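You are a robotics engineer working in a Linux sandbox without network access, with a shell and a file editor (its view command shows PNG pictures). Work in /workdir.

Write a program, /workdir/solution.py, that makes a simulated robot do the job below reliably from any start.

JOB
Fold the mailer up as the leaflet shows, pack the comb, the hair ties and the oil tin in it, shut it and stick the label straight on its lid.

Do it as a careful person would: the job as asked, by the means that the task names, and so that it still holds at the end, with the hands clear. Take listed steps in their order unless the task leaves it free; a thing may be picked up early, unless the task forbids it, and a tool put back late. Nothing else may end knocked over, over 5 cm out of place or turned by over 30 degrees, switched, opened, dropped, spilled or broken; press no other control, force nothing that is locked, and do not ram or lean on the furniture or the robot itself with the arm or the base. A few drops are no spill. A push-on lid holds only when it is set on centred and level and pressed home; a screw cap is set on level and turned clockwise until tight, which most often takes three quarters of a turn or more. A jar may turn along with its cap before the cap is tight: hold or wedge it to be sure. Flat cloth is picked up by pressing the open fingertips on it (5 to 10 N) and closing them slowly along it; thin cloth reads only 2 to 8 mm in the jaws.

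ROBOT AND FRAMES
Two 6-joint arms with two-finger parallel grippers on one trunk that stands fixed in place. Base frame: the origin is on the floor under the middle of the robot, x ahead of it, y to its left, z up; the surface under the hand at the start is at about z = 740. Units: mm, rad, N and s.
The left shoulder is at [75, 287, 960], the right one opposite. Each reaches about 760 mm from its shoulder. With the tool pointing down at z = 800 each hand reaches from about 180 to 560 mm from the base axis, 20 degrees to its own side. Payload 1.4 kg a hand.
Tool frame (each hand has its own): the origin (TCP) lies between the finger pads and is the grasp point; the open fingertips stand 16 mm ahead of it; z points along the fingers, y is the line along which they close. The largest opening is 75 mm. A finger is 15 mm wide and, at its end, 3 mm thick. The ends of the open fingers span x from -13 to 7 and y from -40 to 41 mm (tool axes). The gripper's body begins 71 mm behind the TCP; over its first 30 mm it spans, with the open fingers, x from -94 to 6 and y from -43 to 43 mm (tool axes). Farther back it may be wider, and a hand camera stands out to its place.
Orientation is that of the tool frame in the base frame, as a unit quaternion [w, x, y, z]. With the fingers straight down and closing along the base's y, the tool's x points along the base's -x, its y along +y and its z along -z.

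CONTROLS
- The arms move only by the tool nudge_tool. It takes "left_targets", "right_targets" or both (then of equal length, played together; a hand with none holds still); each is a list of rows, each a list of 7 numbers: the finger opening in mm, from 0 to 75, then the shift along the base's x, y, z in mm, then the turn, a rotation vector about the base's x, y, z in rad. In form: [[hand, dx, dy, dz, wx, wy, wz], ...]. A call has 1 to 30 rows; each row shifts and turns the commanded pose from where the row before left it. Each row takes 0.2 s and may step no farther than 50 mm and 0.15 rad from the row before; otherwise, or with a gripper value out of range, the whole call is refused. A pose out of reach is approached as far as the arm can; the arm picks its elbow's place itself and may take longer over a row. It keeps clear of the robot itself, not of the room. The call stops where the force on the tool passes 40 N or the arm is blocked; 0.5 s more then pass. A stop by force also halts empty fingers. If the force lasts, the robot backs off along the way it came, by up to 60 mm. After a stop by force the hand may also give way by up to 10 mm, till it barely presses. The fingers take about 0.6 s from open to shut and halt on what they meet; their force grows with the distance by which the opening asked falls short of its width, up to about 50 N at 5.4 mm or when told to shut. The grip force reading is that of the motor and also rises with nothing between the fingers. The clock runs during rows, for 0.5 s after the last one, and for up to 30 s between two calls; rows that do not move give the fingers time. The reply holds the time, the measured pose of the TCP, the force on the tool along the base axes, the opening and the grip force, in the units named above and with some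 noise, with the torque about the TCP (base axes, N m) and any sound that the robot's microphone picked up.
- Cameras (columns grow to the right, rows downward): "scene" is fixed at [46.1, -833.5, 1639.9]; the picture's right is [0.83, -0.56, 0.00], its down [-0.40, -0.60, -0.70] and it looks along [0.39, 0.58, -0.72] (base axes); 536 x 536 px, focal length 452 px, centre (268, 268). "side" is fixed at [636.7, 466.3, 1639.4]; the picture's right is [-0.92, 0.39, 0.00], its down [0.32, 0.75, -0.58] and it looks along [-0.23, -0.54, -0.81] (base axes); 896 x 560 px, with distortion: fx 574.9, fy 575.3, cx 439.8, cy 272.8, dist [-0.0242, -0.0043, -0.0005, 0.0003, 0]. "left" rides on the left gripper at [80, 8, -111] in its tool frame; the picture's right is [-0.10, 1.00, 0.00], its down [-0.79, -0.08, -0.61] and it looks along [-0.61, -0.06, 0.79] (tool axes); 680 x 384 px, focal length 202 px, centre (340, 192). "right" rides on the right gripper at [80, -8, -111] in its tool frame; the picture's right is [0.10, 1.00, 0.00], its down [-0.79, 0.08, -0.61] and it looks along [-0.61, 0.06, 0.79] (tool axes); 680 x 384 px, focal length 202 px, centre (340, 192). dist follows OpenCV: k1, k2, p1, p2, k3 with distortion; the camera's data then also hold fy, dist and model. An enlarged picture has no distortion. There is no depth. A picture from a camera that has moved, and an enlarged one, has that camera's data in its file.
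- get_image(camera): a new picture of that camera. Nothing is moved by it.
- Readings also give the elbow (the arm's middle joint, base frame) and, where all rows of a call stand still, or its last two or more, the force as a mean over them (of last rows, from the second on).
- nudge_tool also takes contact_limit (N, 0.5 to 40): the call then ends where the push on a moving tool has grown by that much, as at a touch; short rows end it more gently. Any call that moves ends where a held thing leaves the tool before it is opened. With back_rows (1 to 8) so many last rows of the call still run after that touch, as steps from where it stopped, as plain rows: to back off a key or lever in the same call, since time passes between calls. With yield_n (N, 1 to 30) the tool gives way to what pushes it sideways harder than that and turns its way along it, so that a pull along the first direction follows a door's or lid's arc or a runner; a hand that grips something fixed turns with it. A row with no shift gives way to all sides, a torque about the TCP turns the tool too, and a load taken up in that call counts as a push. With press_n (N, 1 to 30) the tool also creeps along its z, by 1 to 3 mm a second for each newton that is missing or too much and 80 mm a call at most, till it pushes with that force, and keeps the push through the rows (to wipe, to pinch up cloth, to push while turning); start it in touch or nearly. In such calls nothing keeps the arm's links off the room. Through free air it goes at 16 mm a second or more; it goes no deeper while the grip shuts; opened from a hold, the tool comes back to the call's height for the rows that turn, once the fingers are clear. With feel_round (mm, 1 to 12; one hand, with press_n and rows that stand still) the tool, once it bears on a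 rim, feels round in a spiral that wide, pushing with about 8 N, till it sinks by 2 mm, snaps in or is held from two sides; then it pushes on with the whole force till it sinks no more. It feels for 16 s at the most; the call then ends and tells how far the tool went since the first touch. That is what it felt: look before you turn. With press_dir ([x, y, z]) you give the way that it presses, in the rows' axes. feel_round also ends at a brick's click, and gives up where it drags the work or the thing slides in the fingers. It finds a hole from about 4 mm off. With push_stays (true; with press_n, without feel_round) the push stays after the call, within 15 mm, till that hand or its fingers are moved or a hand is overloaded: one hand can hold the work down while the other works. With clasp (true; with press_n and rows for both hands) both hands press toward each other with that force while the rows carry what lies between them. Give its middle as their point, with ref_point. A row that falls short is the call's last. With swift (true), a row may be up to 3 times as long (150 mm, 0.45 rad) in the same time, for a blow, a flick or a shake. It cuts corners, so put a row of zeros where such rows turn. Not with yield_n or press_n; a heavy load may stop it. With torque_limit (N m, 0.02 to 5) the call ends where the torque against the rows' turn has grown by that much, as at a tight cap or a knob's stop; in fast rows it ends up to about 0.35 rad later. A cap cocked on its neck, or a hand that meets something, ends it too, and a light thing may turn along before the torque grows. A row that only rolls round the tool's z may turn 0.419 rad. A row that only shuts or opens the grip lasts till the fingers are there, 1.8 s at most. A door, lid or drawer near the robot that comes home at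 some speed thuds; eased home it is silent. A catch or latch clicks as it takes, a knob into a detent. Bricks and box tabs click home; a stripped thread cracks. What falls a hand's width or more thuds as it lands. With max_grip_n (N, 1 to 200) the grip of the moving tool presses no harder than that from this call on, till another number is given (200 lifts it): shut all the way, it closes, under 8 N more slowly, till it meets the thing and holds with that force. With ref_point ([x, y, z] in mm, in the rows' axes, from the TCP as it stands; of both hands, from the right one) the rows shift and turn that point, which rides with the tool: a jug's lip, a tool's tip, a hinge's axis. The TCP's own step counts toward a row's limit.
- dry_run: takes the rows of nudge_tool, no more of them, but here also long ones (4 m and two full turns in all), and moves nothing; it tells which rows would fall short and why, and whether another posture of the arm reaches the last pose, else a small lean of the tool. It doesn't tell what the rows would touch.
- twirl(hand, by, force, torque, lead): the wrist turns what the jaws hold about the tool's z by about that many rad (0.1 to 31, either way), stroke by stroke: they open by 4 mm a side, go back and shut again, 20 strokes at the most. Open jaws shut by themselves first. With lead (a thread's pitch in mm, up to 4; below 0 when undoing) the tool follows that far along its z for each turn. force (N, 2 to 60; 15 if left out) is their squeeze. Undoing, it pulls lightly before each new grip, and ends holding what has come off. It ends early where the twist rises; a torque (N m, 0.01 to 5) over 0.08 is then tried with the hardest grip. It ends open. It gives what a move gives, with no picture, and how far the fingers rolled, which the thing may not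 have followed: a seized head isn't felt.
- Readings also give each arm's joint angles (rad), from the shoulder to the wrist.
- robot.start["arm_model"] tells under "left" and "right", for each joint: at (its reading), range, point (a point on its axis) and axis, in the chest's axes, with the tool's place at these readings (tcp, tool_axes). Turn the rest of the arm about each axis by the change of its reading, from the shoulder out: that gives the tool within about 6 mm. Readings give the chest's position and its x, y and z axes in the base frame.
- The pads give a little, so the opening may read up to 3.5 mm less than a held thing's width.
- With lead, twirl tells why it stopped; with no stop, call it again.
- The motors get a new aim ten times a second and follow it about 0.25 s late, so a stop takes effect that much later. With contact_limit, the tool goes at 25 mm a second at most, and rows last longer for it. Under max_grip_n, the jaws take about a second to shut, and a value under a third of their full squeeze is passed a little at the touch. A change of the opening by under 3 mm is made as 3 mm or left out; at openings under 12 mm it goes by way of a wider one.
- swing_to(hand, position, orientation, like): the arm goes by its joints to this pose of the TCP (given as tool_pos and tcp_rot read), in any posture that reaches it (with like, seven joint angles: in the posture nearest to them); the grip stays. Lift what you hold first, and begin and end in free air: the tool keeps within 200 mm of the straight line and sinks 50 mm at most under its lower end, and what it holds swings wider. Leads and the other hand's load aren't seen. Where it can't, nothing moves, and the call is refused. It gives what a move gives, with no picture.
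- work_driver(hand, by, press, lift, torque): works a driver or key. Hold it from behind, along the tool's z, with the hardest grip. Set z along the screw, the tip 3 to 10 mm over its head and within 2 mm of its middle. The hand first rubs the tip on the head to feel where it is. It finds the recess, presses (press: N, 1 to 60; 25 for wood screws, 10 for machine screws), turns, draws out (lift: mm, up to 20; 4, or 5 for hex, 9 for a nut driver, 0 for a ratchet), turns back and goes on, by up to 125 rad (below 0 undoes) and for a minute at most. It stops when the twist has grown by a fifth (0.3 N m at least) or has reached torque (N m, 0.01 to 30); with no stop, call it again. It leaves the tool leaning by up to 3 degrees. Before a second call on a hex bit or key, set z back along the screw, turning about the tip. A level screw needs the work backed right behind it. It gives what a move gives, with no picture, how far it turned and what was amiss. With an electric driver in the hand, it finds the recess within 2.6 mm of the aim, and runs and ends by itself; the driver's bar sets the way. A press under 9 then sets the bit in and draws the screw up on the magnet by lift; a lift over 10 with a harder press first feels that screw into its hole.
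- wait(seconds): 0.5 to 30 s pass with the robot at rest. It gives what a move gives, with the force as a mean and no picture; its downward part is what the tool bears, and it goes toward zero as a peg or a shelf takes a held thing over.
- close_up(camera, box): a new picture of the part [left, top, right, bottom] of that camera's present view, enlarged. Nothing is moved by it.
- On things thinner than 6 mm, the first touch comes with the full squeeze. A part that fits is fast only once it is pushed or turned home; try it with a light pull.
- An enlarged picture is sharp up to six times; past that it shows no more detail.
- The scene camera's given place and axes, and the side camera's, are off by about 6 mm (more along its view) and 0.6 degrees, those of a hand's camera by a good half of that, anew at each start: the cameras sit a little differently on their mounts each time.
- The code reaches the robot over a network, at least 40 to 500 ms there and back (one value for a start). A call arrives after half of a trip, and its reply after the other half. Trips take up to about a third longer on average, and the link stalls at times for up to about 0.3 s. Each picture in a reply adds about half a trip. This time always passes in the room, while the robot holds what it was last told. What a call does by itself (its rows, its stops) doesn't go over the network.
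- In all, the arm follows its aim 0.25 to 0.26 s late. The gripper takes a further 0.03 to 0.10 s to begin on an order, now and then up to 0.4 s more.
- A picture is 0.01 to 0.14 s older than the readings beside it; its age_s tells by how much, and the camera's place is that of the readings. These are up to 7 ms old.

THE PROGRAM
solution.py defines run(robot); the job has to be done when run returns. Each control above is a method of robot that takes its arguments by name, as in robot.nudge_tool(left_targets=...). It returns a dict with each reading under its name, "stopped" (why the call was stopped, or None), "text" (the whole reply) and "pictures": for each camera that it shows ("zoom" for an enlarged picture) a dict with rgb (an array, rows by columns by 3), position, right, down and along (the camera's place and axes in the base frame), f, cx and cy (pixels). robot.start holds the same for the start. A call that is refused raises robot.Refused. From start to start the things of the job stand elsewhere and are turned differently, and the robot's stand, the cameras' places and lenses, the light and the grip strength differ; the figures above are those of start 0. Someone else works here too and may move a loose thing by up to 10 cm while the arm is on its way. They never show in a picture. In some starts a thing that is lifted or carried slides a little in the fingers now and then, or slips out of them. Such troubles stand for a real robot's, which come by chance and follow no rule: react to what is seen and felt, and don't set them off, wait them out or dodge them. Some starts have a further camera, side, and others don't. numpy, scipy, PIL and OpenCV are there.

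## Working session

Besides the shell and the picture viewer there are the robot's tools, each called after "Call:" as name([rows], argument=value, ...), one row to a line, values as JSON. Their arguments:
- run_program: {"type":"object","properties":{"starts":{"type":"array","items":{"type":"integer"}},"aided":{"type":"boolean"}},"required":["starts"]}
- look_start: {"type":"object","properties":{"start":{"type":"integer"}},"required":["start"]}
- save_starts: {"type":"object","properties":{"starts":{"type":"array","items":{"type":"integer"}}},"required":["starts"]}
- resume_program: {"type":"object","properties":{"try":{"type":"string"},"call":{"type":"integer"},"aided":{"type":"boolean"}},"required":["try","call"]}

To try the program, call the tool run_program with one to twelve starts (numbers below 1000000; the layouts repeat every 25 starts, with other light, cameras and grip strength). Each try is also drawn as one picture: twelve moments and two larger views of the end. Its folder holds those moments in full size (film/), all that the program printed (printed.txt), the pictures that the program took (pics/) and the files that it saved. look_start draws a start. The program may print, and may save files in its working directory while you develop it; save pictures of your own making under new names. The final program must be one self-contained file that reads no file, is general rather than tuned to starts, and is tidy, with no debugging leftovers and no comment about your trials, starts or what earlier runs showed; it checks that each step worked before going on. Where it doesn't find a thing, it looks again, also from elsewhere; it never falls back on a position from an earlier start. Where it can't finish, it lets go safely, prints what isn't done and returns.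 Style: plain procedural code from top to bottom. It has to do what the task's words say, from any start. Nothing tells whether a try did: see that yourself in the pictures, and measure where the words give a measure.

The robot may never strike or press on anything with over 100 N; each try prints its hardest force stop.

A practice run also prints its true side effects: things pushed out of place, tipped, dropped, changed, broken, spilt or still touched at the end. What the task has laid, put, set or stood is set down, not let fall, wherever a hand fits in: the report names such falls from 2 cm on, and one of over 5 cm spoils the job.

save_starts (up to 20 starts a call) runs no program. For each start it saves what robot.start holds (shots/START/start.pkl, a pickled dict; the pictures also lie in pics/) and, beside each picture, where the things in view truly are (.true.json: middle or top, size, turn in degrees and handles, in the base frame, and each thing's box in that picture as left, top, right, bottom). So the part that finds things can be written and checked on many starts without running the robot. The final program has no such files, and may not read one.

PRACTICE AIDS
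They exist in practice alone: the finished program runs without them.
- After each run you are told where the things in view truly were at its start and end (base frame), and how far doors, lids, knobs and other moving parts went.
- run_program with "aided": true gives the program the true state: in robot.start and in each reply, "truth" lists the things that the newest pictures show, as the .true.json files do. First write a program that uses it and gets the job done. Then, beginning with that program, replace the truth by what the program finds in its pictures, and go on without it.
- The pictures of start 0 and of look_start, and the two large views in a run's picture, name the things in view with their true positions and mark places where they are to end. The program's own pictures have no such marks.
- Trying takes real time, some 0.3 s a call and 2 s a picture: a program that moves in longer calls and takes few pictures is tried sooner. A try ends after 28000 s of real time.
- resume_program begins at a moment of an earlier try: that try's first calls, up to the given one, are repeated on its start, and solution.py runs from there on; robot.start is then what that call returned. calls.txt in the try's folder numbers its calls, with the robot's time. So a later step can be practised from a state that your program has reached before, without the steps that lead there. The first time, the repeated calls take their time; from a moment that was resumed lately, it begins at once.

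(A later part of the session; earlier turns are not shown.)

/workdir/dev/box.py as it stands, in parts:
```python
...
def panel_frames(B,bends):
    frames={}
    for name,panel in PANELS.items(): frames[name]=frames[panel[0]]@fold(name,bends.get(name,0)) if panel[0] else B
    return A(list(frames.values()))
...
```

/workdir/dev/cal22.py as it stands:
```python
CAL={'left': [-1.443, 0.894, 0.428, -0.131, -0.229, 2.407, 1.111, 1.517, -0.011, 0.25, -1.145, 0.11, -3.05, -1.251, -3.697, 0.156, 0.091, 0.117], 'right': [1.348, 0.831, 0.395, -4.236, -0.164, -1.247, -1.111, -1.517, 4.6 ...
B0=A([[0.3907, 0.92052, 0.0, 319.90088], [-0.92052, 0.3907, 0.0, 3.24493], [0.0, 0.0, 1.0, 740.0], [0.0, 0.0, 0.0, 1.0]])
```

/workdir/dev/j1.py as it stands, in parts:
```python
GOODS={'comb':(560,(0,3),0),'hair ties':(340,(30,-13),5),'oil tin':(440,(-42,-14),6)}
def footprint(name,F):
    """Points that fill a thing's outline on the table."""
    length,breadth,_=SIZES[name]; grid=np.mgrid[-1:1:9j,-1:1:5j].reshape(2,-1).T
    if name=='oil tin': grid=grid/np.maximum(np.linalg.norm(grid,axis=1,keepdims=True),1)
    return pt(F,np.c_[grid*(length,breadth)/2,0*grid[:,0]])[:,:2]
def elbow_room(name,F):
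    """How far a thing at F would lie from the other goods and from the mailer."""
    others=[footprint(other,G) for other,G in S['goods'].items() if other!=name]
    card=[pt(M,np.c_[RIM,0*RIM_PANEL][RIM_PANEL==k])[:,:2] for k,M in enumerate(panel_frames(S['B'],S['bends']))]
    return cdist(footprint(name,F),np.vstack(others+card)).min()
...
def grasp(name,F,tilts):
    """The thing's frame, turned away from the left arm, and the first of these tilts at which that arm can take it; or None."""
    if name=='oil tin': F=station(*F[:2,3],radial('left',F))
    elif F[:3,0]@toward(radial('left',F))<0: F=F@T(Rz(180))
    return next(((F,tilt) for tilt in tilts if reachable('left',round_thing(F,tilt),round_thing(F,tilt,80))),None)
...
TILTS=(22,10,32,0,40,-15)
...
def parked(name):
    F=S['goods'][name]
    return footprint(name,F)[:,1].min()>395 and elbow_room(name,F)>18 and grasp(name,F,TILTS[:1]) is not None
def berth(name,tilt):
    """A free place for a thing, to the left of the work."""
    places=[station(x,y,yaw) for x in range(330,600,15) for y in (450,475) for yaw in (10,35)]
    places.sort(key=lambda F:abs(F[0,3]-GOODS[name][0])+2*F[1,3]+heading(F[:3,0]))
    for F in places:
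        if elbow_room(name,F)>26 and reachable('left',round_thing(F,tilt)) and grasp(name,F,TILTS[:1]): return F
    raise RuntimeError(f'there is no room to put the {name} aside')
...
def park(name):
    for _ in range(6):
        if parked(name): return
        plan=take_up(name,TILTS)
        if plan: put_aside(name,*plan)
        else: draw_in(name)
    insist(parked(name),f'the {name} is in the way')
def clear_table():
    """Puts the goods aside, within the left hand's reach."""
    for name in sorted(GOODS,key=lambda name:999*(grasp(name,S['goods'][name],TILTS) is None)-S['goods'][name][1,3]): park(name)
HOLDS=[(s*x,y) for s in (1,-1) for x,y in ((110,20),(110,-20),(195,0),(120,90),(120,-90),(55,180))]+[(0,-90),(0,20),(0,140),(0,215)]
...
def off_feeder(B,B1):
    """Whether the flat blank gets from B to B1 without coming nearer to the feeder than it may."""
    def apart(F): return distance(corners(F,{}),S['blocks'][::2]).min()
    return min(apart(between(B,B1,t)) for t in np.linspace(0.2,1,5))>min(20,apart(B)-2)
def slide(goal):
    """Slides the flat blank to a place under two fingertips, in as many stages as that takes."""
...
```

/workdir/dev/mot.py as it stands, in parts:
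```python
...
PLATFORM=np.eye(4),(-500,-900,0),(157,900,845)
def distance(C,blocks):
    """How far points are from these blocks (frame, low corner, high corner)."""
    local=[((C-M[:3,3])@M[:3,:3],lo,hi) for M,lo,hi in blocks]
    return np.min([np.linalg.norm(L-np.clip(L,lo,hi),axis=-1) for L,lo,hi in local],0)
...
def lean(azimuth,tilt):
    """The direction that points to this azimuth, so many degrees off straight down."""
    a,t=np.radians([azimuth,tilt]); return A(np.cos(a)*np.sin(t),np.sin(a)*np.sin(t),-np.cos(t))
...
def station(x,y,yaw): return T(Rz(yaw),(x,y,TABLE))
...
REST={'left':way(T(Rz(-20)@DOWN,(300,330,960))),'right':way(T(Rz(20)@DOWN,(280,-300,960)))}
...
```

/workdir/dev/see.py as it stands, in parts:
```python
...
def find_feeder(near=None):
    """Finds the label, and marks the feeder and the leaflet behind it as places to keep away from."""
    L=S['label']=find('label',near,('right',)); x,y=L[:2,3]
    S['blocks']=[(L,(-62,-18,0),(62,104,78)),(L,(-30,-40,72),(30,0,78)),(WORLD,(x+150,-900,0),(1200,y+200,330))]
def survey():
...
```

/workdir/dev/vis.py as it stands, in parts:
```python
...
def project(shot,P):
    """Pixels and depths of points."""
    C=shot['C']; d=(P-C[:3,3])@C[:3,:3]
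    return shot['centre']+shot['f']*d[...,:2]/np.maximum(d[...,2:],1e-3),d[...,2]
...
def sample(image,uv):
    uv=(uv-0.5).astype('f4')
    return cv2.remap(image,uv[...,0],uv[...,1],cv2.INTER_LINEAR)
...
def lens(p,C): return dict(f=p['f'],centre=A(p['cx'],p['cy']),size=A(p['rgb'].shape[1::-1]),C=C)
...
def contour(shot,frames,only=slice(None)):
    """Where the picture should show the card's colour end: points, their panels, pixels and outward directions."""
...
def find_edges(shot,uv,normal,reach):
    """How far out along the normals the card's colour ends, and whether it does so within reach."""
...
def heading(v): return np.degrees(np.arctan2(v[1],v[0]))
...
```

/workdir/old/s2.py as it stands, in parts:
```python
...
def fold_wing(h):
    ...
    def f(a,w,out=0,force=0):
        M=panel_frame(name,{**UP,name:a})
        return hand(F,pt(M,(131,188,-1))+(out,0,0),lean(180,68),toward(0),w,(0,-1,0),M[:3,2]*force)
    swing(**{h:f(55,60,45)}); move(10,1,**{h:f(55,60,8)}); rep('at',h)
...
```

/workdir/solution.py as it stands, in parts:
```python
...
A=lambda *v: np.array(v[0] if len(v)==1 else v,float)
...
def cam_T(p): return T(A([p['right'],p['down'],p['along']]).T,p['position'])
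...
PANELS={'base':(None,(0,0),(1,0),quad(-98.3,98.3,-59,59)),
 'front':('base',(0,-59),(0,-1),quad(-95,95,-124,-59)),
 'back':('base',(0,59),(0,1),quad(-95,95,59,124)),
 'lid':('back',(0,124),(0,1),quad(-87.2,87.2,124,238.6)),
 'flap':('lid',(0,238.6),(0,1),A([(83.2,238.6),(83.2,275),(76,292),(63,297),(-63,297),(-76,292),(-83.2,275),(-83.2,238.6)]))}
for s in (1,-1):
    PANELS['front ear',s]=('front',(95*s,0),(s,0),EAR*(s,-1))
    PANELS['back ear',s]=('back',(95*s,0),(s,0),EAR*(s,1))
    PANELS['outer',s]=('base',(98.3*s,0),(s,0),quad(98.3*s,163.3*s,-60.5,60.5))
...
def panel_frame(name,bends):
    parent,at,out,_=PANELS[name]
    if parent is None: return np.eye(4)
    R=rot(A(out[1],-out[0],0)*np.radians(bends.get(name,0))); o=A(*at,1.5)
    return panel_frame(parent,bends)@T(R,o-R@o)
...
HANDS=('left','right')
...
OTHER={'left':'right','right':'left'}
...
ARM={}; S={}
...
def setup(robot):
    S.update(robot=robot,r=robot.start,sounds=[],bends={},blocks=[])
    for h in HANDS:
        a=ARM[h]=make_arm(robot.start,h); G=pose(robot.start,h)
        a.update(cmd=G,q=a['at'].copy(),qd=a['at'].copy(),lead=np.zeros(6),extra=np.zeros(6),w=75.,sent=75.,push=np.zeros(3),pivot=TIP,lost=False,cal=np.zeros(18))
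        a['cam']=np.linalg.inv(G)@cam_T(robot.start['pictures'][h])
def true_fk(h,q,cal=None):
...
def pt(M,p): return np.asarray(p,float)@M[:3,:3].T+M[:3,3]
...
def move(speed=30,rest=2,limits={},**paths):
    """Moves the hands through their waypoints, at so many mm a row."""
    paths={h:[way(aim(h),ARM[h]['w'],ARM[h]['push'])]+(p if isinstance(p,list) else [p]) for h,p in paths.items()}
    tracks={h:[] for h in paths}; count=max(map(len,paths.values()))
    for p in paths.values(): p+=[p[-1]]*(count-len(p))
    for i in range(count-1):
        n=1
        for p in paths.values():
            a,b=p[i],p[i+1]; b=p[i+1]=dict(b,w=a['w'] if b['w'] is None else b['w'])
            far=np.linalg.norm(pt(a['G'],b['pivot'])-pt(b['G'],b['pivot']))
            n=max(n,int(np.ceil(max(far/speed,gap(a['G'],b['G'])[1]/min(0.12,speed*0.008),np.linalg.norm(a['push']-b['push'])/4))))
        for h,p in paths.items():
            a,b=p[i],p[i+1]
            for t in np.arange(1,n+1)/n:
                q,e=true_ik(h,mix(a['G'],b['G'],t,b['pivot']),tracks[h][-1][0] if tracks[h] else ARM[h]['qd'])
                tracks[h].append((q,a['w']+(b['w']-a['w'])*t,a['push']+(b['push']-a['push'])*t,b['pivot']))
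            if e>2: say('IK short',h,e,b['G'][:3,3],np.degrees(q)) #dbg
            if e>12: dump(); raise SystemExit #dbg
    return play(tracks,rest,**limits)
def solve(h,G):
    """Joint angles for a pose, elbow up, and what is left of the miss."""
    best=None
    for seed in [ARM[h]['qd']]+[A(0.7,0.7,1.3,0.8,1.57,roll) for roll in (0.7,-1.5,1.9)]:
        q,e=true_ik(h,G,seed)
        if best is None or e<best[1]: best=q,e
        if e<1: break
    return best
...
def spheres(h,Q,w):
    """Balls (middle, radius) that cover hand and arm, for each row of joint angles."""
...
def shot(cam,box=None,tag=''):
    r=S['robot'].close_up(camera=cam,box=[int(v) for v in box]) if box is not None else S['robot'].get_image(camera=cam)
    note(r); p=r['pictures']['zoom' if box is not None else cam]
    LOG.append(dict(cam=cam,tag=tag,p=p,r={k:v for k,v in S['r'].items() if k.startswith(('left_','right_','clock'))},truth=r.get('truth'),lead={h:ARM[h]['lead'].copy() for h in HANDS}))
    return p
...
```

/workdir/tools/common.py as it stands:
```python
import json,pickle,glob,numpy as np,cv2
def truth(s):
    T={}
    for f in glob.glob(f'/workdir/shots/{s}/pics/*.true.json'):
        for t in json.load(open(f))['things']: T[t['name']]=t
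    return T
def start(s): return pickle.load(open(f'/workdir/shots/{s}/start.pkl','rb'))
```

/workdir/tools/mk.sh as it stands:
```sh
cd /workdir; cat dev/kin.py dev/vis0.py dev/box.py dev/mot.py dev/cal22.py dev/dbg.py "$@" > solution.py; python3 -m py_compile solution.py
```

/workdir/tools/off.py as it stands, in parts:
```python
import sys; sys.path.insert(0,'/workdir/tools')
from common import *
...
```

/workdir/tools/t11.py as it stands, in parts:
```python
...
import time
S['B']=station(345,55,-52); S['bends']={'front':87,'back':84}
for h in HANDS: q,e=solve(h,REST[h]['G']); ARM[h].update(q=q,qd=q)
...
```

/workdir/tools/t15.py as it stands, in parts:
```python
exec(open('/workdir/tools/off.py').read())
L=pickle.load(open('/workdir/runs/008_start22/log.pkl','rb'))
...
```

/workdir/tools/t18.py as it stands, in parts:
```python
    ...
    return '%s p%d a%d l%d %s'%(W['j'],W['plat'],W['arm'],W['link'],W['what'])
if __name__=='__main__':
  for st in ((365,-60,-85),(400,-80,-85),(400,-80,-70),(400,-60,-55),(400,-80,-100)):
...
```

```bash
cd /workdir; tail -17 runs/069_start22/solution.py | cut -c1-250; sed 's/  */ /g' runs/069_start22/out.txt | cut -c1-170 | sed -n '1,6p;16,22p'; grep -E "^[0-9]+/[0-9]+ (shut l|slow|rolled|up l|under r|push|off|round|pinch|135|146|held|back l|let go|raised|press|ease|done)" runs/068_start22/out.txt | head -48 | sed 's/  */ /g' | cut -c1-150
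```

```text
    G=mirror(S['B'],SIDE[o]); move(8,0,**{o:[strip(G,70),strip(G,110,0,30)]})
    move(4,2,**{h:[f(90,90,30,30,0,34,0,3),f(90,90,30,30,0,34,0,12)]}); rep('home',h); hold(8); rep('held',h)
    lift_off(h); rep('off',h); hold(8); rep('later',h)
def steps():
    h='right'; o=OTHER[h]; F=mirror(S['B'],SIDE[h]); R=Rx(24)
    def lid(y): return hand(F,(-116,y,135),lean(0,25),toward(-90))
    def f(w,z,down=0): return hand(F,(100,-20,z),R@lean(0,0),R@toward(-90),w,(1,0,0),(0,0,-down))
    leave_wall(o); look(); swing(**{o:lid(125)}); move(8,1,**{o:[lid(70),lid(55)]}); rep('nudged',o)
    F=mirror(look(),SIDE[h]); move(5,1,**{h:f(45,48)}); rep('a',h); mark('M')
    for w,z in ((32,44),(24,38),(16,36)): move(3,1,**{h:f(w,z)}); rep('w%d z%d'%(w,z),h)
    grip(h,0,200,3); rep('squeezed',h)
    def g(z,down,w): return dict(f(10,z,down),w=w)
    move(3,3,dict(max_grip_n=7),**{h:g(36,0,4)}); rep('light',h)
    for z,down in ((34,5),(31,10),(28,13),(24,16),(20,18),(15,20)): move(2,1,dict(max_grip_n=7),**{h:g(z,down,4)}); rep('z%d d%d'%(z,down),h)
    move(3,1,**{h:dict(way(here(h)),w=4)}); grip(h,14,200,2); rep('eased',h); grip(h,24,200,2); rep('open',h)
def run(robot):
    resume(robot,BLOB); steps(); dump()
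248/499 nudged l [-119 56 134] e [-1 1 0] F [-1 3 1] w 0.0 44 o [ 9 1 -8] B [ 1 -1 0] bw=91 fw=86 lbe=-12 llw=10 rbe=89 rfe=89 riw=68 row=88 rwt=65
249/501 a r [ 79 -20 46] e [ 1 0 -2] F [ 3 -2 0] w 45.0 1 o [-1 2 -1] B [0 2 2] bw=90 fw=86 lbe=-12 llw=10 rbe=90 rfe=90 riw=67 row=90 rwt=63
249/501 MARK M
250/502 w32 z44 r [ 82 -20 43] e [-2 0 -1] F [-3 1 -1] w 30.8 1 o [-1 2 -1] B [-6 2 2] fw=85 lbe=-12 llw=10 rbe=89 rfe=89 riw=74 row=88 rwt=70
251/504 w24 z38 r [ 84 -20 43] e [-4 0 5] F [-2 1 2] w 24.7 1 o [-1 2 -1] B [-8 2 2] fw=85 lbe=-12 llw=10 rbe=89 rfe=89 riw=82 row=88 rwt=71
252/505 w16 z36 r [ 86 -19 42] e [-6 1 6] F [-3 1 2] w 15.3 2 o [-1 2 -1] B [-10 3 2] fw=85 lbe=-12 llw=10 rbe=90 rfe=89 riw=94 row=89 rwt=74
263/522 open r [ 99 -27 5] e [2 1 3] F [ 2 -1 6] w 24.1 0 o [-1 3 -1] B [-2 2 0] bw=91 fw=85 lbe=-12 llw=10 rbe=90 rfe=90 riw=104 row=90 rwt=75
45/109 shut l [ 0 -98 0] e [ 0 -4 0] F [ 0 0 12] w 48.2 11 o [-1 -2 1] B [ 1 -4 0] 
46/113 slow l [ 0 -96 3] e [ 0 -8 -1] F [-1 -1 9] w 48.1 9 o [-1 -2 1] B [ 1 -4 0] fw=4
48/125 rolled l [ 0 -84 23] e [ 0 -3 3] F [-1 -2 13] w 47.9 9 o [-1 -3 1] B [ 0 -4 0] fw=49
50/130 up l [ 2 -97 51] e [ 2 -3 2] F [ 2 0 -1] w 74.5 0 o [-1 -3 1] B [ 0 -4 0] fw=24
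63/148 under r [ 80 -120 17] e [ 1 -3 -1] F [ 0 -2 2] w 0.0 40 o [-4 -4 -2] B [ 1 -1 0] fw=24
64/149 push 40 r [ 79 -112 29] e [ 1 -7 -6] F [ 0 -1 -2] w 0.0 40 o [-5 -4 -2] B [ 1 -1 0] fw=36
65/151 push 60 r [ 79 -99 43] e [ 1 -8 -6] F [-1 -5 -3] w 0.0 40 o [-5 -4 -2] B [ 1 -1 0] fw=51
66/153 push 80 r [ 79 -81 51] e [ 1 -8 -6] F [-1 -6 0] w 0.0 40 o [-5 -4 -2] B [ 1 -1 0] fw=69
67/154 push 100 r [ 78 -57 55] e [ 0 -4 -4] F [ 0 -6 2] w 0.0 40 o [-5 -4 -2] B [ 1 -1 0] fw=95
72/170 off r [ 236 -266 204] e [2 0 0] F [0 0 0] w 0.0 40 o [1 0 6] B [ 1 -1 0] fw=54
78/178 round l [ 24 -81 34] e [-1 -2 -2] F [ 1 -1 2] w 49.7 0 o [1 0 1] B [0 0 0] fw=54
79/180 pinch l [ 23 -76 35] e [-2 3 -1] F [-2 0 2] w 2.5 57 o [1 0 1] B [0 4 0] fw=58
80/186 135 l [ 25 -25 31] e [0 6 1] F [-3 1 6] w 2.5 57 o [1 0 2] B [ 3 10 0] fw=133
81/188 146 l [ 26 -19 25] e [1 7 1] F [-3 0 11] w 2.5 57 o [2 0 2] B [ 3 11 -1] fw=142 lfe=-9 rfe=-9
82/196 held l [ 26 -19 24] e [1 7 0] F [-2 0 10] w 2.5 57 o [2 1 2] B [ 3 11 -1] fw=143 lfe=-15 rfe=-15
83/201 back l [ 24 -61 42] e [-1 -1 1] F [-4 1 0] w 2.5 57 o [2 1 2] B [-1 2 0] fw=87 row=0.6
85/204 off l [ 27 -63 112] e [2 0 0] F [ 0 0 -2] w 40.5 0 o [2 2 3] B [-1 2 0] fw=85 row=0.5
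105/232 round l [-119 193 43] e [0 0 1] F [-1 0 1] w 40.5 0 o [ 5 0 -1] B [ 7 3 -1] fw=87 row=2.4 rwt=2.2
106/235 pinch l [-118 191 42] e [ 0 -2 0] F [-1 0 1] w 2.3 18 o [ 4 1 -1] B [ 7 3 -1] fw=87 llw=17 lid=2.1 rbe=4 row=2.4 rwt=2.6
127/267 raised l [-130 60 129] e [-10 0 -6] F [-7 4 3] w 2.9 18 o [ 5 -7 -8] B [ 0 0 -1] bw=85 fw=85 llw=4 lid=4
130/274 let go l [-180 139 107] e [ 0 1 -3] F [ 1 -1 -1] w 29.5 0 o [ 5 -6 -7] B [ 0 0 -1] bw=42 fw=85 llw=9 row=0.5
146/299 push 60 l [21 89 50] e [ 1 -2 1] F [2 5 1] w 0.0 41 o [ 0 -1 -3] B [0 0 0] bw=57 llw=10 row=1.1
147/301 push 80 l [19 74 53] e [-1 1 -4] F [ 2 5 -1] w 0.0 41 o [ 0 -1 -3] B [0 0 0] bw=75 llw=10
148/303 push 100 l [18 51 57] e [-2 -3 -1] F [ 2 6 -1] w 0.0 42 o [ 0 -1 -3] B [0 0 0] bw=102 fw=85
149/305 push 120 l [17 31 48] e [-3 -3 -5] F [2 5 0] w 0.0 41 o [ 0 -1 -3] B [0 0 0] bw=125 fw=85
150/306 push 139 l [17 21 40] e [-3 2 -1] F [3 6 4] w 0.0 42 o [ 0 -1 -3] B [0 0 0] bw=137 fw=85
151/308 press l [16 19 35] e [-4 3 -4] F [ 1 3 11] w 0.0 42 o [ 0 -1 -3] B [0 0 0] bw=141 fw=85 lbe=-9 rbe=-9
152/310 press 14 l [16 18 33] e [-4 2 -6] F [ 2 2 11] w 0.0 41 o [ 0 -1 -3] B [0 0 0] bw=143 fw=85 lbe=-14 rbe=-14
153/311 press 14 l [16 17 32] e [-4 1 -7] F [ 4 2 11] w 0.0 41 o [ 0 -1 -3] B [0 0 0] bw=144 fw=85 lbe=-17 rbe=-17
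154/312 press 15 l [15 17 31] e [-5 1 -8] F [ 3 2 12] w 0.0 42 o [ 0 -1 -3] B [0 0 0] bw=145 fw=85 lbe=-19 rbe=-19
155/313 press 16 l [15 16 31] e [-5 0 -8] F [ 1 2 11] w 0.0 42 o [ 0 -1 -3] B [0 0 0] bw=146 fw=85 lbe=-21 rbe=-21
156/315 press 16 l [15 17 31] e [-5 1 -9] F [ 3 2 12] w 0.0 42 o [ 0 -1 -3] B [0 0 0] bw=146 fw=85 lbe=-23 rbe=-23
157/316 press 17 l [15 16 30] e [-5 0 -9] F [ 3 0 12] w 0.0 42 o [ 0 -1 -3] B [0 0 0] bw=147 fw=85 lbe=-24 rbe=-24
158/317 press 18 l [15 15 30] e [-5 -1 -9] F [ 2 1 12] w 0.0 41 o [ 0 -1 -3] B [0 0 0] bw=147 fw=85 lbe=-26 rbe=-26
159/319 press 18 l [15 15 29] e [ -5 -1 -10] F [ 1 0 14] w 0.0 41 o [ 0 -1 -4] B [0 0 0] bw=148 fw=85 lbe=-28 rbe=-28
160/320 ease l [16 15 31] e [-4 2 -4] F [-2 1 5] w 0.0 42 o [ 0 -1 -3] B [0 0 0] bw=147 fw=85 lbe=-28 rbe=-28
161/326 held l [17 16 32] e [-3 3 -3] F [-2 1 6] w 0.0 42 o [ 0 -1 -3] B [0 0 0] bw=147 fw=85 lbe=-27 rbe=-27
162/334 held l [17 16 31] e [-3 3 -4] F [-2 1 5] w 0.0 42 o [ 0 -1 -3] B [0 0 0] bw=147 fw=85 lbe=-27 rbe=-27
163/337 back l [18 82 48] e [-2 0 -6] F [-2 -3 1] w 0.0 41 o [ 0 -1 -3] B [0 0 0] bw=87 lbe=-12 llw=9 rbe=-12
167/345 done l [-149 141 182] e [1 1 2] F [ 0 1 -2] w 0.0 41 o [3 5 0] B [0 0 0] lbe=-12 llw=9 rbe=-12
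199/404 held r [57 37 32] e [-8 6 9] F [ 3 -2 2] w 0.0 43 o [-1 1 -2] B [0 0 0] bw=78 fw=88 low=0.3 rbe=151
201/410 off r [136 24 36] e [-1 2 0] F [-1 0 -3] w 0.0 44 o [-1 1 -2] B [0 0 0] fw=88 rbe=89
222/453 held r [ 62 -37 38] e [-4 -5 1] F [ 2 -2 1] w 0.0 44 o [ 0 -2 -2] B [0 0 0] bw=78 fw=88 rbe=89 rfe=148
224/457 off r [134 -20 47] e [-2 4 0] F [-2 1 -1] w 0.0 44 o [ 0 -2 -2] B [0 0 0] fw=88 rbe=89 rfe=87
231/467 under r [221 -24 16] e [ 1 0 -2] F [ 2 -1 2] w 12.1 0 o [-5 0 2] B [-10 3 0] bw=78 fw=88 lbe=-12 low=2.5 lwt=4 rfe=87 row=0.3
269/524 eased r [ 92 -22 5] e [-1 -2 -4] F [ 0 -1 5] w 14.0 2 o [1 1 0] B [-4 2 1] bw=91 fw=85 lbe=-12 llw=10 rbe=90 rfe=90 riw=106 row=90 rwt=70
271/532 eased r [ 93 -22 5] e [ 0 -2 -4] F [-1 -1 7] w 13.9 0 o [1 2 1] B [-5 3 0] bw=91 fw=85 lbe=-12 llw=10 rbe=90 rfe=90 riw=110 row=90 rwt=69
281/544 pressed r [117 -41 30] e [ 26 -21 -38] F [1 0 8] w 8.6 35 o [1 2 1] B [ 17 -47 18] bw=91 fw=83 lbe=-12 llw=10 rbe=90 rfe=90 riw=110 row=90 rwt
```

```bash
cd /workdir; cat > tools/mock.py <<'E'
import sys,os; sys.path.insert(0,'/workdir/tools'); os.chdir('/tmp')
from common import *
exec(open('/workdir/solution.py').read())
np.set_printoptions(suppress=True,linewidth=200,precision=0)
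VERB=os.environ.get('V'); W={}
PART=['tip']*10+['body']*3+['stalk']*2+['cam']+['motor']*2+['link']*7
def fresh(): W.update(j=(99,),plat=999,arm=999,link=(999,),block=(999,))
def say(*a):
    if VERB or a[0] in('IK short','route','FAILED') or os.environ.get('S') and a[0]=='slide': print('  ',*a)
def play(tracks,rest=2,**k):
    for h,t in tracks.items():
        a=ARM[h]; Q=A([x[0] for x in t]); m=np.degrees(np.minimum(Q-a['lo'],a['hi']-Q)).min(0)
        W['j']=min(W['j'],(round(m.min()),h[0],int(m.argmin())+1)); g=k.get('max_grip_n',200); who=sys._getframe(2).f_code.co_name
        a.update(q=Q[-1],qd=Q[-1],w=t[-1][1],push=t[-1][2],pivot=t[-1][3])
        if who=='take_up' and t[-1][1]==0: S['w']=SIZES[sys._getframe(2).f_locals['name']][1]
        elif t[-1][1]>3 and h=='left': S['w']=0
        S['r'][h+'_width']=max(t[-1][1],50 if g==13 else 2.5,S.get('w',0)*(h=='left')); S['time']+=0.2*(len(t)+rest)/len(tracks)+.7
        ld=a['load']; a['load']=[]; C,r=spheres(h,Q,a['w']); a['load']=ld; o=OTHER[h]; D,s=spheres(o,ARM[o]['q'][None],ARM[o]['w'])
        W['plat']=min(W['plat'],(distance(C,[PLATFORM])-r).min())
        if len(tracks)==1: W['arm']=min(W['arm'],((np.linalg.norm(C[:,:,None]-D[0],axis=-1)-s).min(-1)-r).min())
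        for n,b in [(n,(S['B']@panel_frame(n,S['bends']),(*p[3].min(0),0),(*p[3].max(0),3))) for n,p in PANELS.items()]+[('table',(np.eye(4),(-999,-999,0),(1999,999,740)))]:
            d=(distance(C,[b])-r)[:,10:].min(0); W['link']=min(W['link'],(round(d.min()),h[0],PART[10+d.argmin()],nm(n)))
        for n,b in zip(('feeder','label','leaflet'),S['blocks']):
            d=(distance(C,[b])-r).min(0); W['block']=min(W['block'],(round(d.min()),h[0],PART[d.argmin()],n))
    return True
def rep(tag,h,*a):
    who=sys._getframe(1).f_code.co_name
    if VERB or W['j'][0]<2 or W['plat']<24 or W['arm']<8 or W['block'][0]<10 and 'label' not in who or W['link'][0]<int(os.environ.get('L',-99)):
        print('  %-22s'%(who+':'+tag),h[0],np.degrees(ARM[h]['q']) if VERB else '','j%s plat %d arm %d link %s block %s'%(W['j'],W['plat'],W['arm'],W['link'],W['block']))
    fresh()
GOOD={('front',18):24,('front',48):54,('front',80):88,('back',35):42,('back',78):86,('flap',45):50,('lid',70):91,('flap',80):88}
def look(expected={},free=(),reach=8):
    for n,(g,_) in expected.items():
        k=n if isinstance(n,str) else n[0]; S['bends'][n]=GOOD.get((k,g),{('back ear',70):88,('front ear',70):88,('wing',45):56,('wing',90):101,('outer',80):90,('outer',85):90}.get((k,g),g))
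    S['time']+=1.3; return S['B']
def find(name,near=None,free=()): return near if near is not None else S['goods'][name]
def hold(s): S['time']+=s
def trim(*a,**k): pass
def mark(*a): pass
def goods_truth(*a): pass
_ps=press_side
def press_side(h,y): _ps(h,y); S['clicks']+=2
def init(s):
    class R: start=globals()['start'](s); Refused=KeyError
    S.clear(); setup(R); t=truth(s); P=lambda n:station(*t[n]['centre'][:2],t[n]['yaw']); S['B']=P('mailer'); S['time']=0
    for h in HANDS: q,e=solve(h,REST[h]['G']); ARM[h].update(q=q,qd=q)
    S['goods']={n:P(n) for n in GOODS}; find_feeder(P('label')); fresh()
if __name__=='__main__':
    names=sys.argv[1].split(',')
    for s in map(int,sys.argv[2:]):
        init(s); t0=time.process_time(); print('layout',s)
        try:
            for n in names: eval(n if '(' in n else n+'()')
        except RuntimeError as e: print('  FAILED',e,[f.name for f in traceback.extract_tb(e.__traceback__)][1:])
        if VERB or os.environ.get('S'): print('  cpu %.0f time %.0f'%(time.process_time()-t0,S['time']),[np.r_[F[:2,3],heading(F[:3,0])] for F in S['goods'].values()])
E
L=5 S=1 python3 tools/mock.py clear_table,raise_front,raise_back,fold_sides,pack,fold_wings,shut 22 2>&1 | cut -c1-200
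```

```text
layout 22
   slide [313.  -4.] -68.0 [350.  28.] -57.2 {'left': (-120, 90), 'right': (110, -20)}
   slide [350.  28.] -57.2 [365.  91.] -52.88 {'left': (-120, 90), 'right': (120, -90)}
   slide [365.  91.] -52.88 [371. 117.] -51.152 {'left': (-55, 180), 'right': (120, -90)}
   slide [371. 117.] -51.152 [373.  77.] -50.4608 {'left': (-55, 180), 'right': (120, -90)}
   slide [373.  77.] -50.4608 [374. 111.] -50.18432000000001 {'left': (-55, 180), 'right': (120, -90)}
   slide [374. 111.] -50.18432000000001 [375.  74.] -50.073728 {'left': (-55, 180), 'right': (120, -90)}
   slide [375.  74.] -50.073728 [375. 110.] -50.0294912 {'left': (-55, 180), 'right': (120, -90)}
   slide [375. 110.] -50.0294912 [375.  74.] -50.01179648 {'left': (-55, 180), 'right': (120, -90)}
   slide [375.  74.] -50.01179648 [375. 110.] -50.004718592 {'left': (-55, 180), 'right': (120, -90)}
  FAILED the blank will not slide into place ['<module>', 'raise_front', 'slide']
  cpu 1 time 220 [array([555., 450.,  10.]), array([345., 450.,  10.]), array([435., 475.,  10.])]
```

```bash
cd /workdir; cat > tools/off.py <<'E'
import sys; sys.path.insert(0,'/workdir/tools')
from common import *
exec(open('/workdir/solution.py').read())
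np.set_printoptions(suppress=True,linewidth=200,precision=1)
class R_: start=start(22)
setup(R_)
def say(*a): print(*a)
def draw(shot,B,bends,k=1):
    im=cv2.resize(shot['rgb'][...,::-1].astype('u1'),None,fx=k,fy=k,interpolation=cv2.INTER_CUBIC); im[cv2.resize(shot['clear'],None,fx=k,fy=k)<.5]//=2
    P,panel,uv,n=contour(shot,panel_frames(B,bends))
    if len(P):
        off,ok=find_edges(shot,uv,n,3)
        for u,o,f in zip(uv,off,ok): cv2.circle(im,tuple(((u*k-.5)*16).astype(int)),20,(0,0,255) if not f else (0,255,0) if abs(o)<1.3 else (255,100,0),-1,cv2.LINE_AA,4)
    return im
def mont(ims,cols,w,name='a'):
    ims=[cv2.resize(i,(w,int(w*i.shape[0]/i.shape[1])),interpolation=cv2.INTER_AREA) for i in ims]; rows=[]
    for i in range(0,len(ims),cols):
        r=ims[i:i+cols]; h=max(x.shape[0] for x in r); r=np.hstack([np.pad(x,((0,h-x.shape[0]),(0,0),(0,0))) for x in r]); rows.append(np.pad(r,((0,0),(0,cols*w-r.shape[1]),(0,0))))
    cv2.imwrite(f'/workdir/view/{name}.png',np.vstack(rows))
E
python3 - <<'E'
exec(open('/workdir/tools/off.py').read())
ims=[]
for s in (109,22,107,18,106,113,111,21):
    p=start(s)['pictures']['scene']; sh=dict(lens(p,cam_T(p)),rgb=p['rgb']); t=truth(s)
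    g=np.dstack(np.meshgrid(np.arange(1000,100,-3.),np.arange(500,-700,-3.),740.,indexing='ij'))[...,:] if 0 else np.stack(np.meshgrid(np.arange(1000,100,-3.),np.arange(500,-700,-3.),[740.],indexing='ij'),-1)[:,:,0]
    im=np.ascontiguousarray(sample(sh['rgb'],project(sh,g)[0])[...,::-1]); px=lambda P:np.c_[(500-P[:,1])/3,(1000-P[:,0])/3].astype('i4')
    x,y=t['label']['centre'][:2]; cv2.polylines(im,[px(A([(1000,y+200),(x+150,y+200),(x+150,-700)]))],False,(0,255,0))
    cv2.polylines(im,[px(pt(station(375,50,-50),np.c_[pn[3],0*pn[3][:,0]])) for pn in PANELS.values()],True,(255,0,0)); cv2.putText(im,str(s),(5,20),0,.6,(0,0,255)); ims.append(im)
mont(ims,4,400)
E
```

```text
(no output)
```

View /workdir/view/a.png

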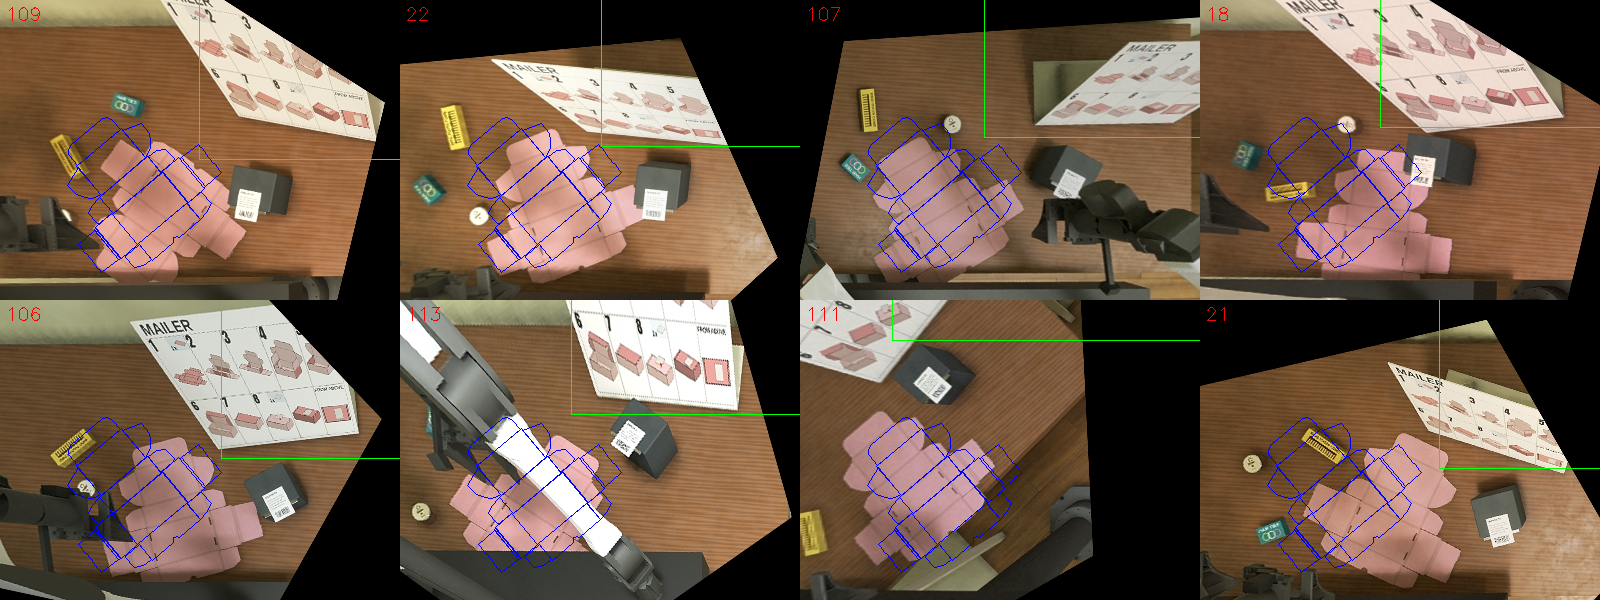

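```bash
cd /workdir; sed -i "s/S\['blocks'\]\[::2\]/S['blocks'][:1]/" dev/j1.py; sed -i "s/(WORLD,(x+150,-900,0),(1200,y+200,330))/(WORLD,(x+165,-900,0),(1200,y+220,330))/" dev/see.py; sh tools/mk.sh; L=5 S=1 python3 tools/mock.py clear_table,raise_front,raise_back,fold_sides,pack,fold_wings,shut 22 2>&1 | cut -c1-200;  S=1 python3 tools/mock.py 'clear_table,slide(station(*[375]+[50]+[-50]))' 0 2>&1 | tail -3
```

```text
layout 22
   slide [313.  -4.] -68.0 [375.  50.] -50.0 {'left': (-120, 90), 'right': (110, -20)}
  anchor:anchor          r  j(19, 'r', 4) plat 92 arm 125 link (35, 'r', 'cam', 'front') block (7, 'r', 'motor', 'leaflet')
  overbend_back:under    l  j(13, 'l', 5) plat 37 arm 140 link (-5, 'l', 'body', 'lid') block (218, 'l', 'tip', 'leaflet')
  overbend_back:pushed   l  j(23, 'l', 5) plat 127 arm 79 link (-34, 'l', 'motor', 'flap') block (174, 'l', 'tip', 'leaflet')
  overbend_back:done     l  j(20, 'r', 4) plat 78 arm 77 link (-32, 'l', 'body', 'lid') block (7, 'r', 'motor', 'leaflet')
  take_wall:wall         l  j(17, 'r', 4) plat 20 arm 191 link (43, 'r', 'body', 'wing+') block (10, 'r', 'motor', 'leaflet')
  drag:dragged           l  j(24, 'l', 6) plat 26 arm 252 link (-27, 'l', 'body', 'wing-') block (286, 'l', 'tip', 'feeder')
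  drag:dragged           r  j(15, 'r', 6) plat 113 arm 269 link (-23, 'r', 'motor', 'flap') block (44, 'r', 'cam', 'feeder')
  take_wall:wall         l  j(47, 'l', 3) plat 19 arm 201 link (23, 'l', 'motor', 'flap') block (224, 'l', 'motor', 'leaflet')
  drag:dragged           l  j(38, 'l', 3) plat 24 arm 214 link (-23, 'l', 'motor', 'flap') block (250, 'l', 'tip', 'feeder')
  flatten_wing:at        r  j(22, 'r', 5) plat 65 arm 106 link (82, 'r', 'body', 'wing+') block (4, 'r', 'cam', 'feeder')
  flatten_wing:off       r  j(23, 'r', 5) plat 206 arm 73 link (27, 'r', 'body', 'wing+') block (9, 'r', 'cam', 'feeder')
  drag:dragged           r  j(19, 'r', 6) plat 109 arm 334 link (-31, 'r', 'motor', 'flap') block (36, 'r', 'cam', 'feeder')
  tuck_in:home           l  j(43, 'r', 5) plat 66 arm 79 link (44, 'l', 'cam', 'outer-') block (8, 'r', 'motor', 'leaflet')
  cpu 22 time 1048 [array([362.,  42., -42.]), array([374.,  10., -42.]), array([319.,  58., -42.])]
   slide [ 277. -119.] -109.0 [336. -18.] -73.60000000000001 {'left': (-110, 20), 'right': (120, 90)}
   slide [336. -18.] -73.60000000000001 [375.  50.] -50.00000000000001 {'left': (-120, 90), 'right': (0, -90)}
  cpu 2 time 115 [array([555., 450.,  10.]), array([330., 450.,  35.]), array([435., 450.,  10.])]
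```

```bash
cd /workdir; S=1 python3 tools/mock.py 'clear_table,slide(station(*[375]+[50]+[-50]))' $(seq 0 24) 2>&1 | sed "s/array//g; s/  */ /g; s/\.0000[0-9]*//g; s/'left'/l/; s/'right'/r/" | cut -c1-170 | grep -v "^ slide" | tr '\n' ' ' | sed 's/layout/\nL/g'; echo; S=1 python3 tools/mock.py 'clear_table,slide(station(*[375]+[50]+[-50]))' 9 24 13 | cut -c1-150
```

```text
L 0  cpu 2 time 115 [([555., 450., 10.]), ([330., 450., 35.]), ([435., 450., 10.])] 
L 1  cpu 0 time 80 [([555., 450., 10.]), ([330., 450., 35.]), ([435., 450., 10.])] 
L 2  cpu 1 time 85 [([555., 450., 10.]), ([345., 450., 10.]), ([435., 475., 10.])] 
L 3  cpu 0 time 81 [([555., 450., 10.]), ([345., 450., 10.]), ([435., 475., 10.])] 
L 4  cpu 1 time 94 [([570., 450., 10.]), ([345., 450., 10.]), ([450., 450., 10.])] 
L 5  cpu 3 time 97 [([555., 450., 10.]), ([330., 450., 10.]), ([435., 450., 10.])] 
L 6  cpu 0 time 80 [([555., 450., 10.]), ([345., 450., 10.]), ([435., 475., 10.])] 
L 7  cpu 1 time 80 [([555., 450., 10.]), ([345., 450., 10.]), ([435., 475., 10.])] 
L 8  FAILED there is no room to put the comb aside ['<module>', 'clear_table', 'park', 'put_aside', 'berth']  cpu 1 time 44 [([252., 272., -11.]), ([330., 450., 35.]), ([435., 450., 10.])] 
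L 9  cpu 3 time 127 [([555., 450., 10.]), ([330., 450., 10.]), ([435., 450., 10.])] 
L 10  cpu 0 time 79 [([555., 450., 10.]), ([345., 450., 10.]), ([435., 475., 10.])] 
L 11  cpu 1 time 59 [([345., 475., 35.]), ([ 494., 578., -123.]), ([435., 450., 10.])] 
L 12  cpu 2 time 128 [([570., 450., 10.]), ([345., 450., 10.]), ([450., 450., 10.])] 
L 13  cpu 1 time 116 [([585., 450., 10.]), ([450., 450., 10.]), ([351., 429., -60.])] 
L 14  cpu 0 time 80 [([555., 450., 10.]), ([330., 450., 10.]), ([435., 450., 10.])] 
L 15  FAILED there is no room to put the hair ties aside ['<module>', 'clear_table', 'park', 'put_aside', 'berth']  cpu 0 time 28 [([405., 450., 10.]), ([307., 278., -9.]), ([532., 446., 32.])] 
L 16  cpu 1 time 83 [([555., 450., 10.]), ([345., 450., 10.]), ([435., 475., 10.])] 
L 17  cpu 0 time 80 [([555., 450., 10.]), ([345., 450., 10.]), ([435., 475., 10.])] 
L 18  cpu 1 time 82 [([555., 450., 10.]), ([345., 450., 10.]), ([435., 475., 10.])] 
L 19  cpu 0 time 81 [([555., 450., 10.]), ([345., 450., 10.]), ([435., 475., 10.])] 
L 20  cpu 1 time 80 [([570., 450., 10.]), ([345., 450., 10.]), ([450., 450., 10.])] 
L 21  cpu 1 time 92 [([555., 450., 10.]), ([330., 450., 10.]), ([435., 450., 10.])] 
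L 22  cpu 0 time 76 [([555., 450., 10.]), ([345., 450., 10.]), ([435., 475., 10.])] 
L 23  cpu 6 time 108 [([555., 450., 10.]), ([345., 450., 10.]), ([435., 475., 10.])] 
L 24  cpu 4 time 150 [([555., 450., 10.]), ([345., 450., 10.]), ([435., 475., 10.])] 
layout 9
   slide [404. -16.] 54.0 [387.  24.] -8.399999999999999 {'left': (0, 140), 'right': (-110, -20)}
   slide [387.  24.] -8.399999999999999 [375.  50.] -50.00000000000001 {'left': (-55, 180), 'right': (0, -90)}
  cpu 3 time 127 [array([555., 450.,  10.]), array([330., 450.,  10.]), array([435., 450.,  10.])]
layout 24
   slide [494.  80.] 149.0 [446.  68.] -146.60000000000002 {'left': (120, -90), 'right': (55, 180)}
   slide [446.  68.] -146.60000000000002 [404.  57.] -88.64000000000001 {'left': (0, -90), 'right': (195, 0)}
   slide [404.  57.] -88.64000000000001 [375.  50.] -50.00000000000001 {'left': (-110, 20), 'right': (120, -90)}
  cpu 4 time 150 [array([555., 450.,  10.]), array([345., 450.,  10.]), array([435., 475.,  10.])]
layout 13
   slide [308. 137.] -122.0 [348.  85.] -78.8 {'left': (-120, 90), 'right': (110, 20)}
   slide [348.  85.] -78.8 [364.  64.] -61.52 {'left': (-120, 90), 'right': (120, -90)}
   slide [364.  64.] -61.52 [371.  56.] -54.608 {'left': (-120, 90), 'right': (120, -90)}
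   slide [371.  56.] -54.608 [373.  52.] -51.8432 {'left': (-120, 90), 'right': (120, -90)}
  cpu 1 time 116 [array([585., 450.,  10.]), array([450., 450.,  10.]), array([351., 429., -60.])]
```

```bash
cd /workdir; python3 tools/mock.py clear_table,raise_front,raise_back,fold_sides,pack,fold_wings,shut 13 12 18 7 9 14 2>&1 | grep -v "leaflet')$" | sed 's/  */ /g; s/link.*block/block/' | cut -c1-150
```

```text
layout 13
 take_wall:wall l j(17, 'r', 4) plat 20 arm 181 block (26, 'r', 'tip', 'label')
 sweep_ear:at r j(15, 'r', 6) plat 106 arm 182 block (0, 'r', 'cam', 'label')
 take_wall:wall l j(47, 'l', 3) plat 19 arm 201 block (221, 'l', 'tip', 'label')
layout 12
 take_wall:wall l j(17, 'r', 4) plat 20 arm 191 block (35, 'r', 'tip', 'feeder')
 sweep_ear:at r j(15, 'r', 6) plat 114 arm 182 block (-1, 'r', 'cam', 'feeder')
 take_wall:wall l j(47, 'l', 3) plat 19 arm 201 block (230, 'l', 'tip', 'feeder')
layout 18
 take_wall:wall l j(17, 'r', 4) plat 20 arm 181 block (30, 'r', 'tip', 'feeder')
 sweep_ear:at r j(15, 'r', 6) plat 131 arm 182 block (-10, 'r', 'cam', 'feeder')
 take_wall:wall l j(47, 'l', 3) plat 19 arm 201 block (212, 'l', 'tip', 'feeder')
 flatten_wing:at r j(22, 'r', 5) plat 72 arm 107 block (4, 'r', 'cam', 'label')
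 flatten_wing:swept r j(25, 'r', 5) plat 216 arm 79 block (5, 'r', 'cam', 'label')
 flatten_wing:off r j(23, 'r', 5) plat 206 arm 73 block (6, 'r', 'cam', 'label')
layout 7
 take_wall:wall l j(47, 'l', 3) plat 19 arm 201 block (219, 'l', 'tip', 'feeder')
 flatten_wing:at r j(22, 'r', 5) plat 64 arm 104 block (4, 'r', 'cam', 'feeder')
 flatten_wing:swept r j(25, 'r', 5) plat 216 arm 79 block (7, 'r', 'cam', 'label')
 flatten_wing:off r j(23, 'r', 5) plat 206 arm 73 block (5, 'r', 'cam', 'label')
layout 9
 flatten_wing:at r j(22, 'r', 5) plat 71 arm 103 block (5, 'r', 'cam', 'feeder')
 flatten_wing:off r j(23, 'r', 5) plat 206 arm 73 block (9, 'r', 'cam', 'feeder')
layout 14
 take_wall:wall l j(47, 'l', 3) plat 19 arm 201 block (266, 'l', 'tip', 'feeder')
```

```bash
cd /workdir; python3 - <<'E'
s=open('dev/j1.py').read()
s=s.replace("for x in range(330,600,15) for y in (450,475) for yaw in (10,35)]","for x in range(315,630,15) for y in (430,455,480) for yaw in (10,35,60)]")
s=s.replace("abs(F[0,3]-GOODS[name][0])+2*F[1,3]+heading(F[:3,0]))","abs(F[0,3]-GOODS[name][0])+2*abs(F[1,3]-450)+heading(F[:3,0]))")
s=s.replace("if elbow_room(name,F)>26 and reachable","if footprint(name,F)[:,1].min()>395 and elbow_room(name,F)>24 and reachable")
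s=s.replace("min()>395 and elbow_room(name,F)>18 and","min()>385 and elbow_room(name,F)>14 and")
s+='''def spot_at(x,y,yaw):
    """A place to work on the mailer. Those for work on its right side keep away from a feeder that stands close."""
    return station(x,y+(y>0)*np.clip(S['label'][1,3]+285,0,40),yaw)
'''
s=s.replace("spot_at","bench")
open('dev/j1.py','w').write(s)
s=open('dev/j2.py').read()
s=s.replace("station(345,55,-52)","bench(354,55,-52)").replace("slide(station(","slide(bench(").replace("station(*EARS","bench(*EARS").replace("station(340,70,-42),station(365,50,-55)","bench(340,70,-42),bench(365,50,-55)")
open('dev/j2.py','w').write(s)
s=open('dev/j3.py').read()
s=s.replace("(('right',(365,70,-90)),('left',(365,-60,-85)))","(('left',(365,-60,-85)),('right',(365,70,-90)))").replace("station(*place)","bench(*place)").replace("lean(180,68)","lean(180,64)")
open('dev/j3.py','w').write(s)
E
sh tools/mk.sh; python3 tools/mock.py clear_table $(seq 0 24) | tr '\n' ' '; python3 tools/mock.py clear_table,raise_front,raise_back,fold_sides,pack,fold_wings,shut 13 12 18 7 22 2>&1 | grep -v "leaflet')$" | sed 's/  */ /g; s/link.*block/block/' | cut -c1-150
```

```text
layout 0 layout 1 layout 2 layout 3 layout 4 layout 5 layout 6 layout 7 layout 8   FAILED there is no room to put the comb aside ['<module>', 'clear_table', 'park', 'put_aside', 'berth'] layout 9 layout 10 layout 11 layout 12 layout 13 layout 14 layout 15   FAILED there is no room to put the hair ties aside ['<module>', 'clear_table', 'park', 'put_aside', 'berth'] layout 16 layout 17 layout 18 layout 19 layout 20 layout 21 layout 22 layout 23 layout 24 layout 13
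 sweep_ear:at r j(22, 'r', 6) plat 129 arm 182 block (9, 'r', 'cam', 'feeder')
layout 12
 route right [3. 4.] [ 17. 137.]
layout 18
layout 7
layout 22
```

```bash
cd /workdir; python3 - <<'E'
s=open('dev/j1.py').read()
s=s.replace("""    for name in sorted(GOODS,key=lambda name:999*(grasp(name,S['goods'][name],TILTS) is None)-S['goods'][name][1,3]): park(name)""",
"""    tilts={name:(grasp(name,F,TILTS) or (F,90))[1] for name,F in S['goods'].items()}
    for name in sorted(GOODS,key=lambda name:(tilts[name],-S['goods'][name][1,3])): park(name)""")
open('dev/j1.py','w').write(s)
E
sh tools/mk.sh; python3 tools/mock.py clear_table $(seq 0 24) | tr '\n' ' '; echo '{"halt":1,"stop":"the back wall"}' > opt.json
```

```text
layout 0 layout 1 layout 2 layout 3 layout 4 layout 5 layout 6 layout 7 layout 8    IK short left 16.64475815649011 [441. 456. 836.] [-20.  67.  39.  86.  93. -10.] layout 9 layout 10 layout 11 layout 12 layout 13 layout 14 layout 15 layout 16 layout 17 layout 18 layout 19 layout 20 layout 21 layout 22 layout 23 layout 24 
```

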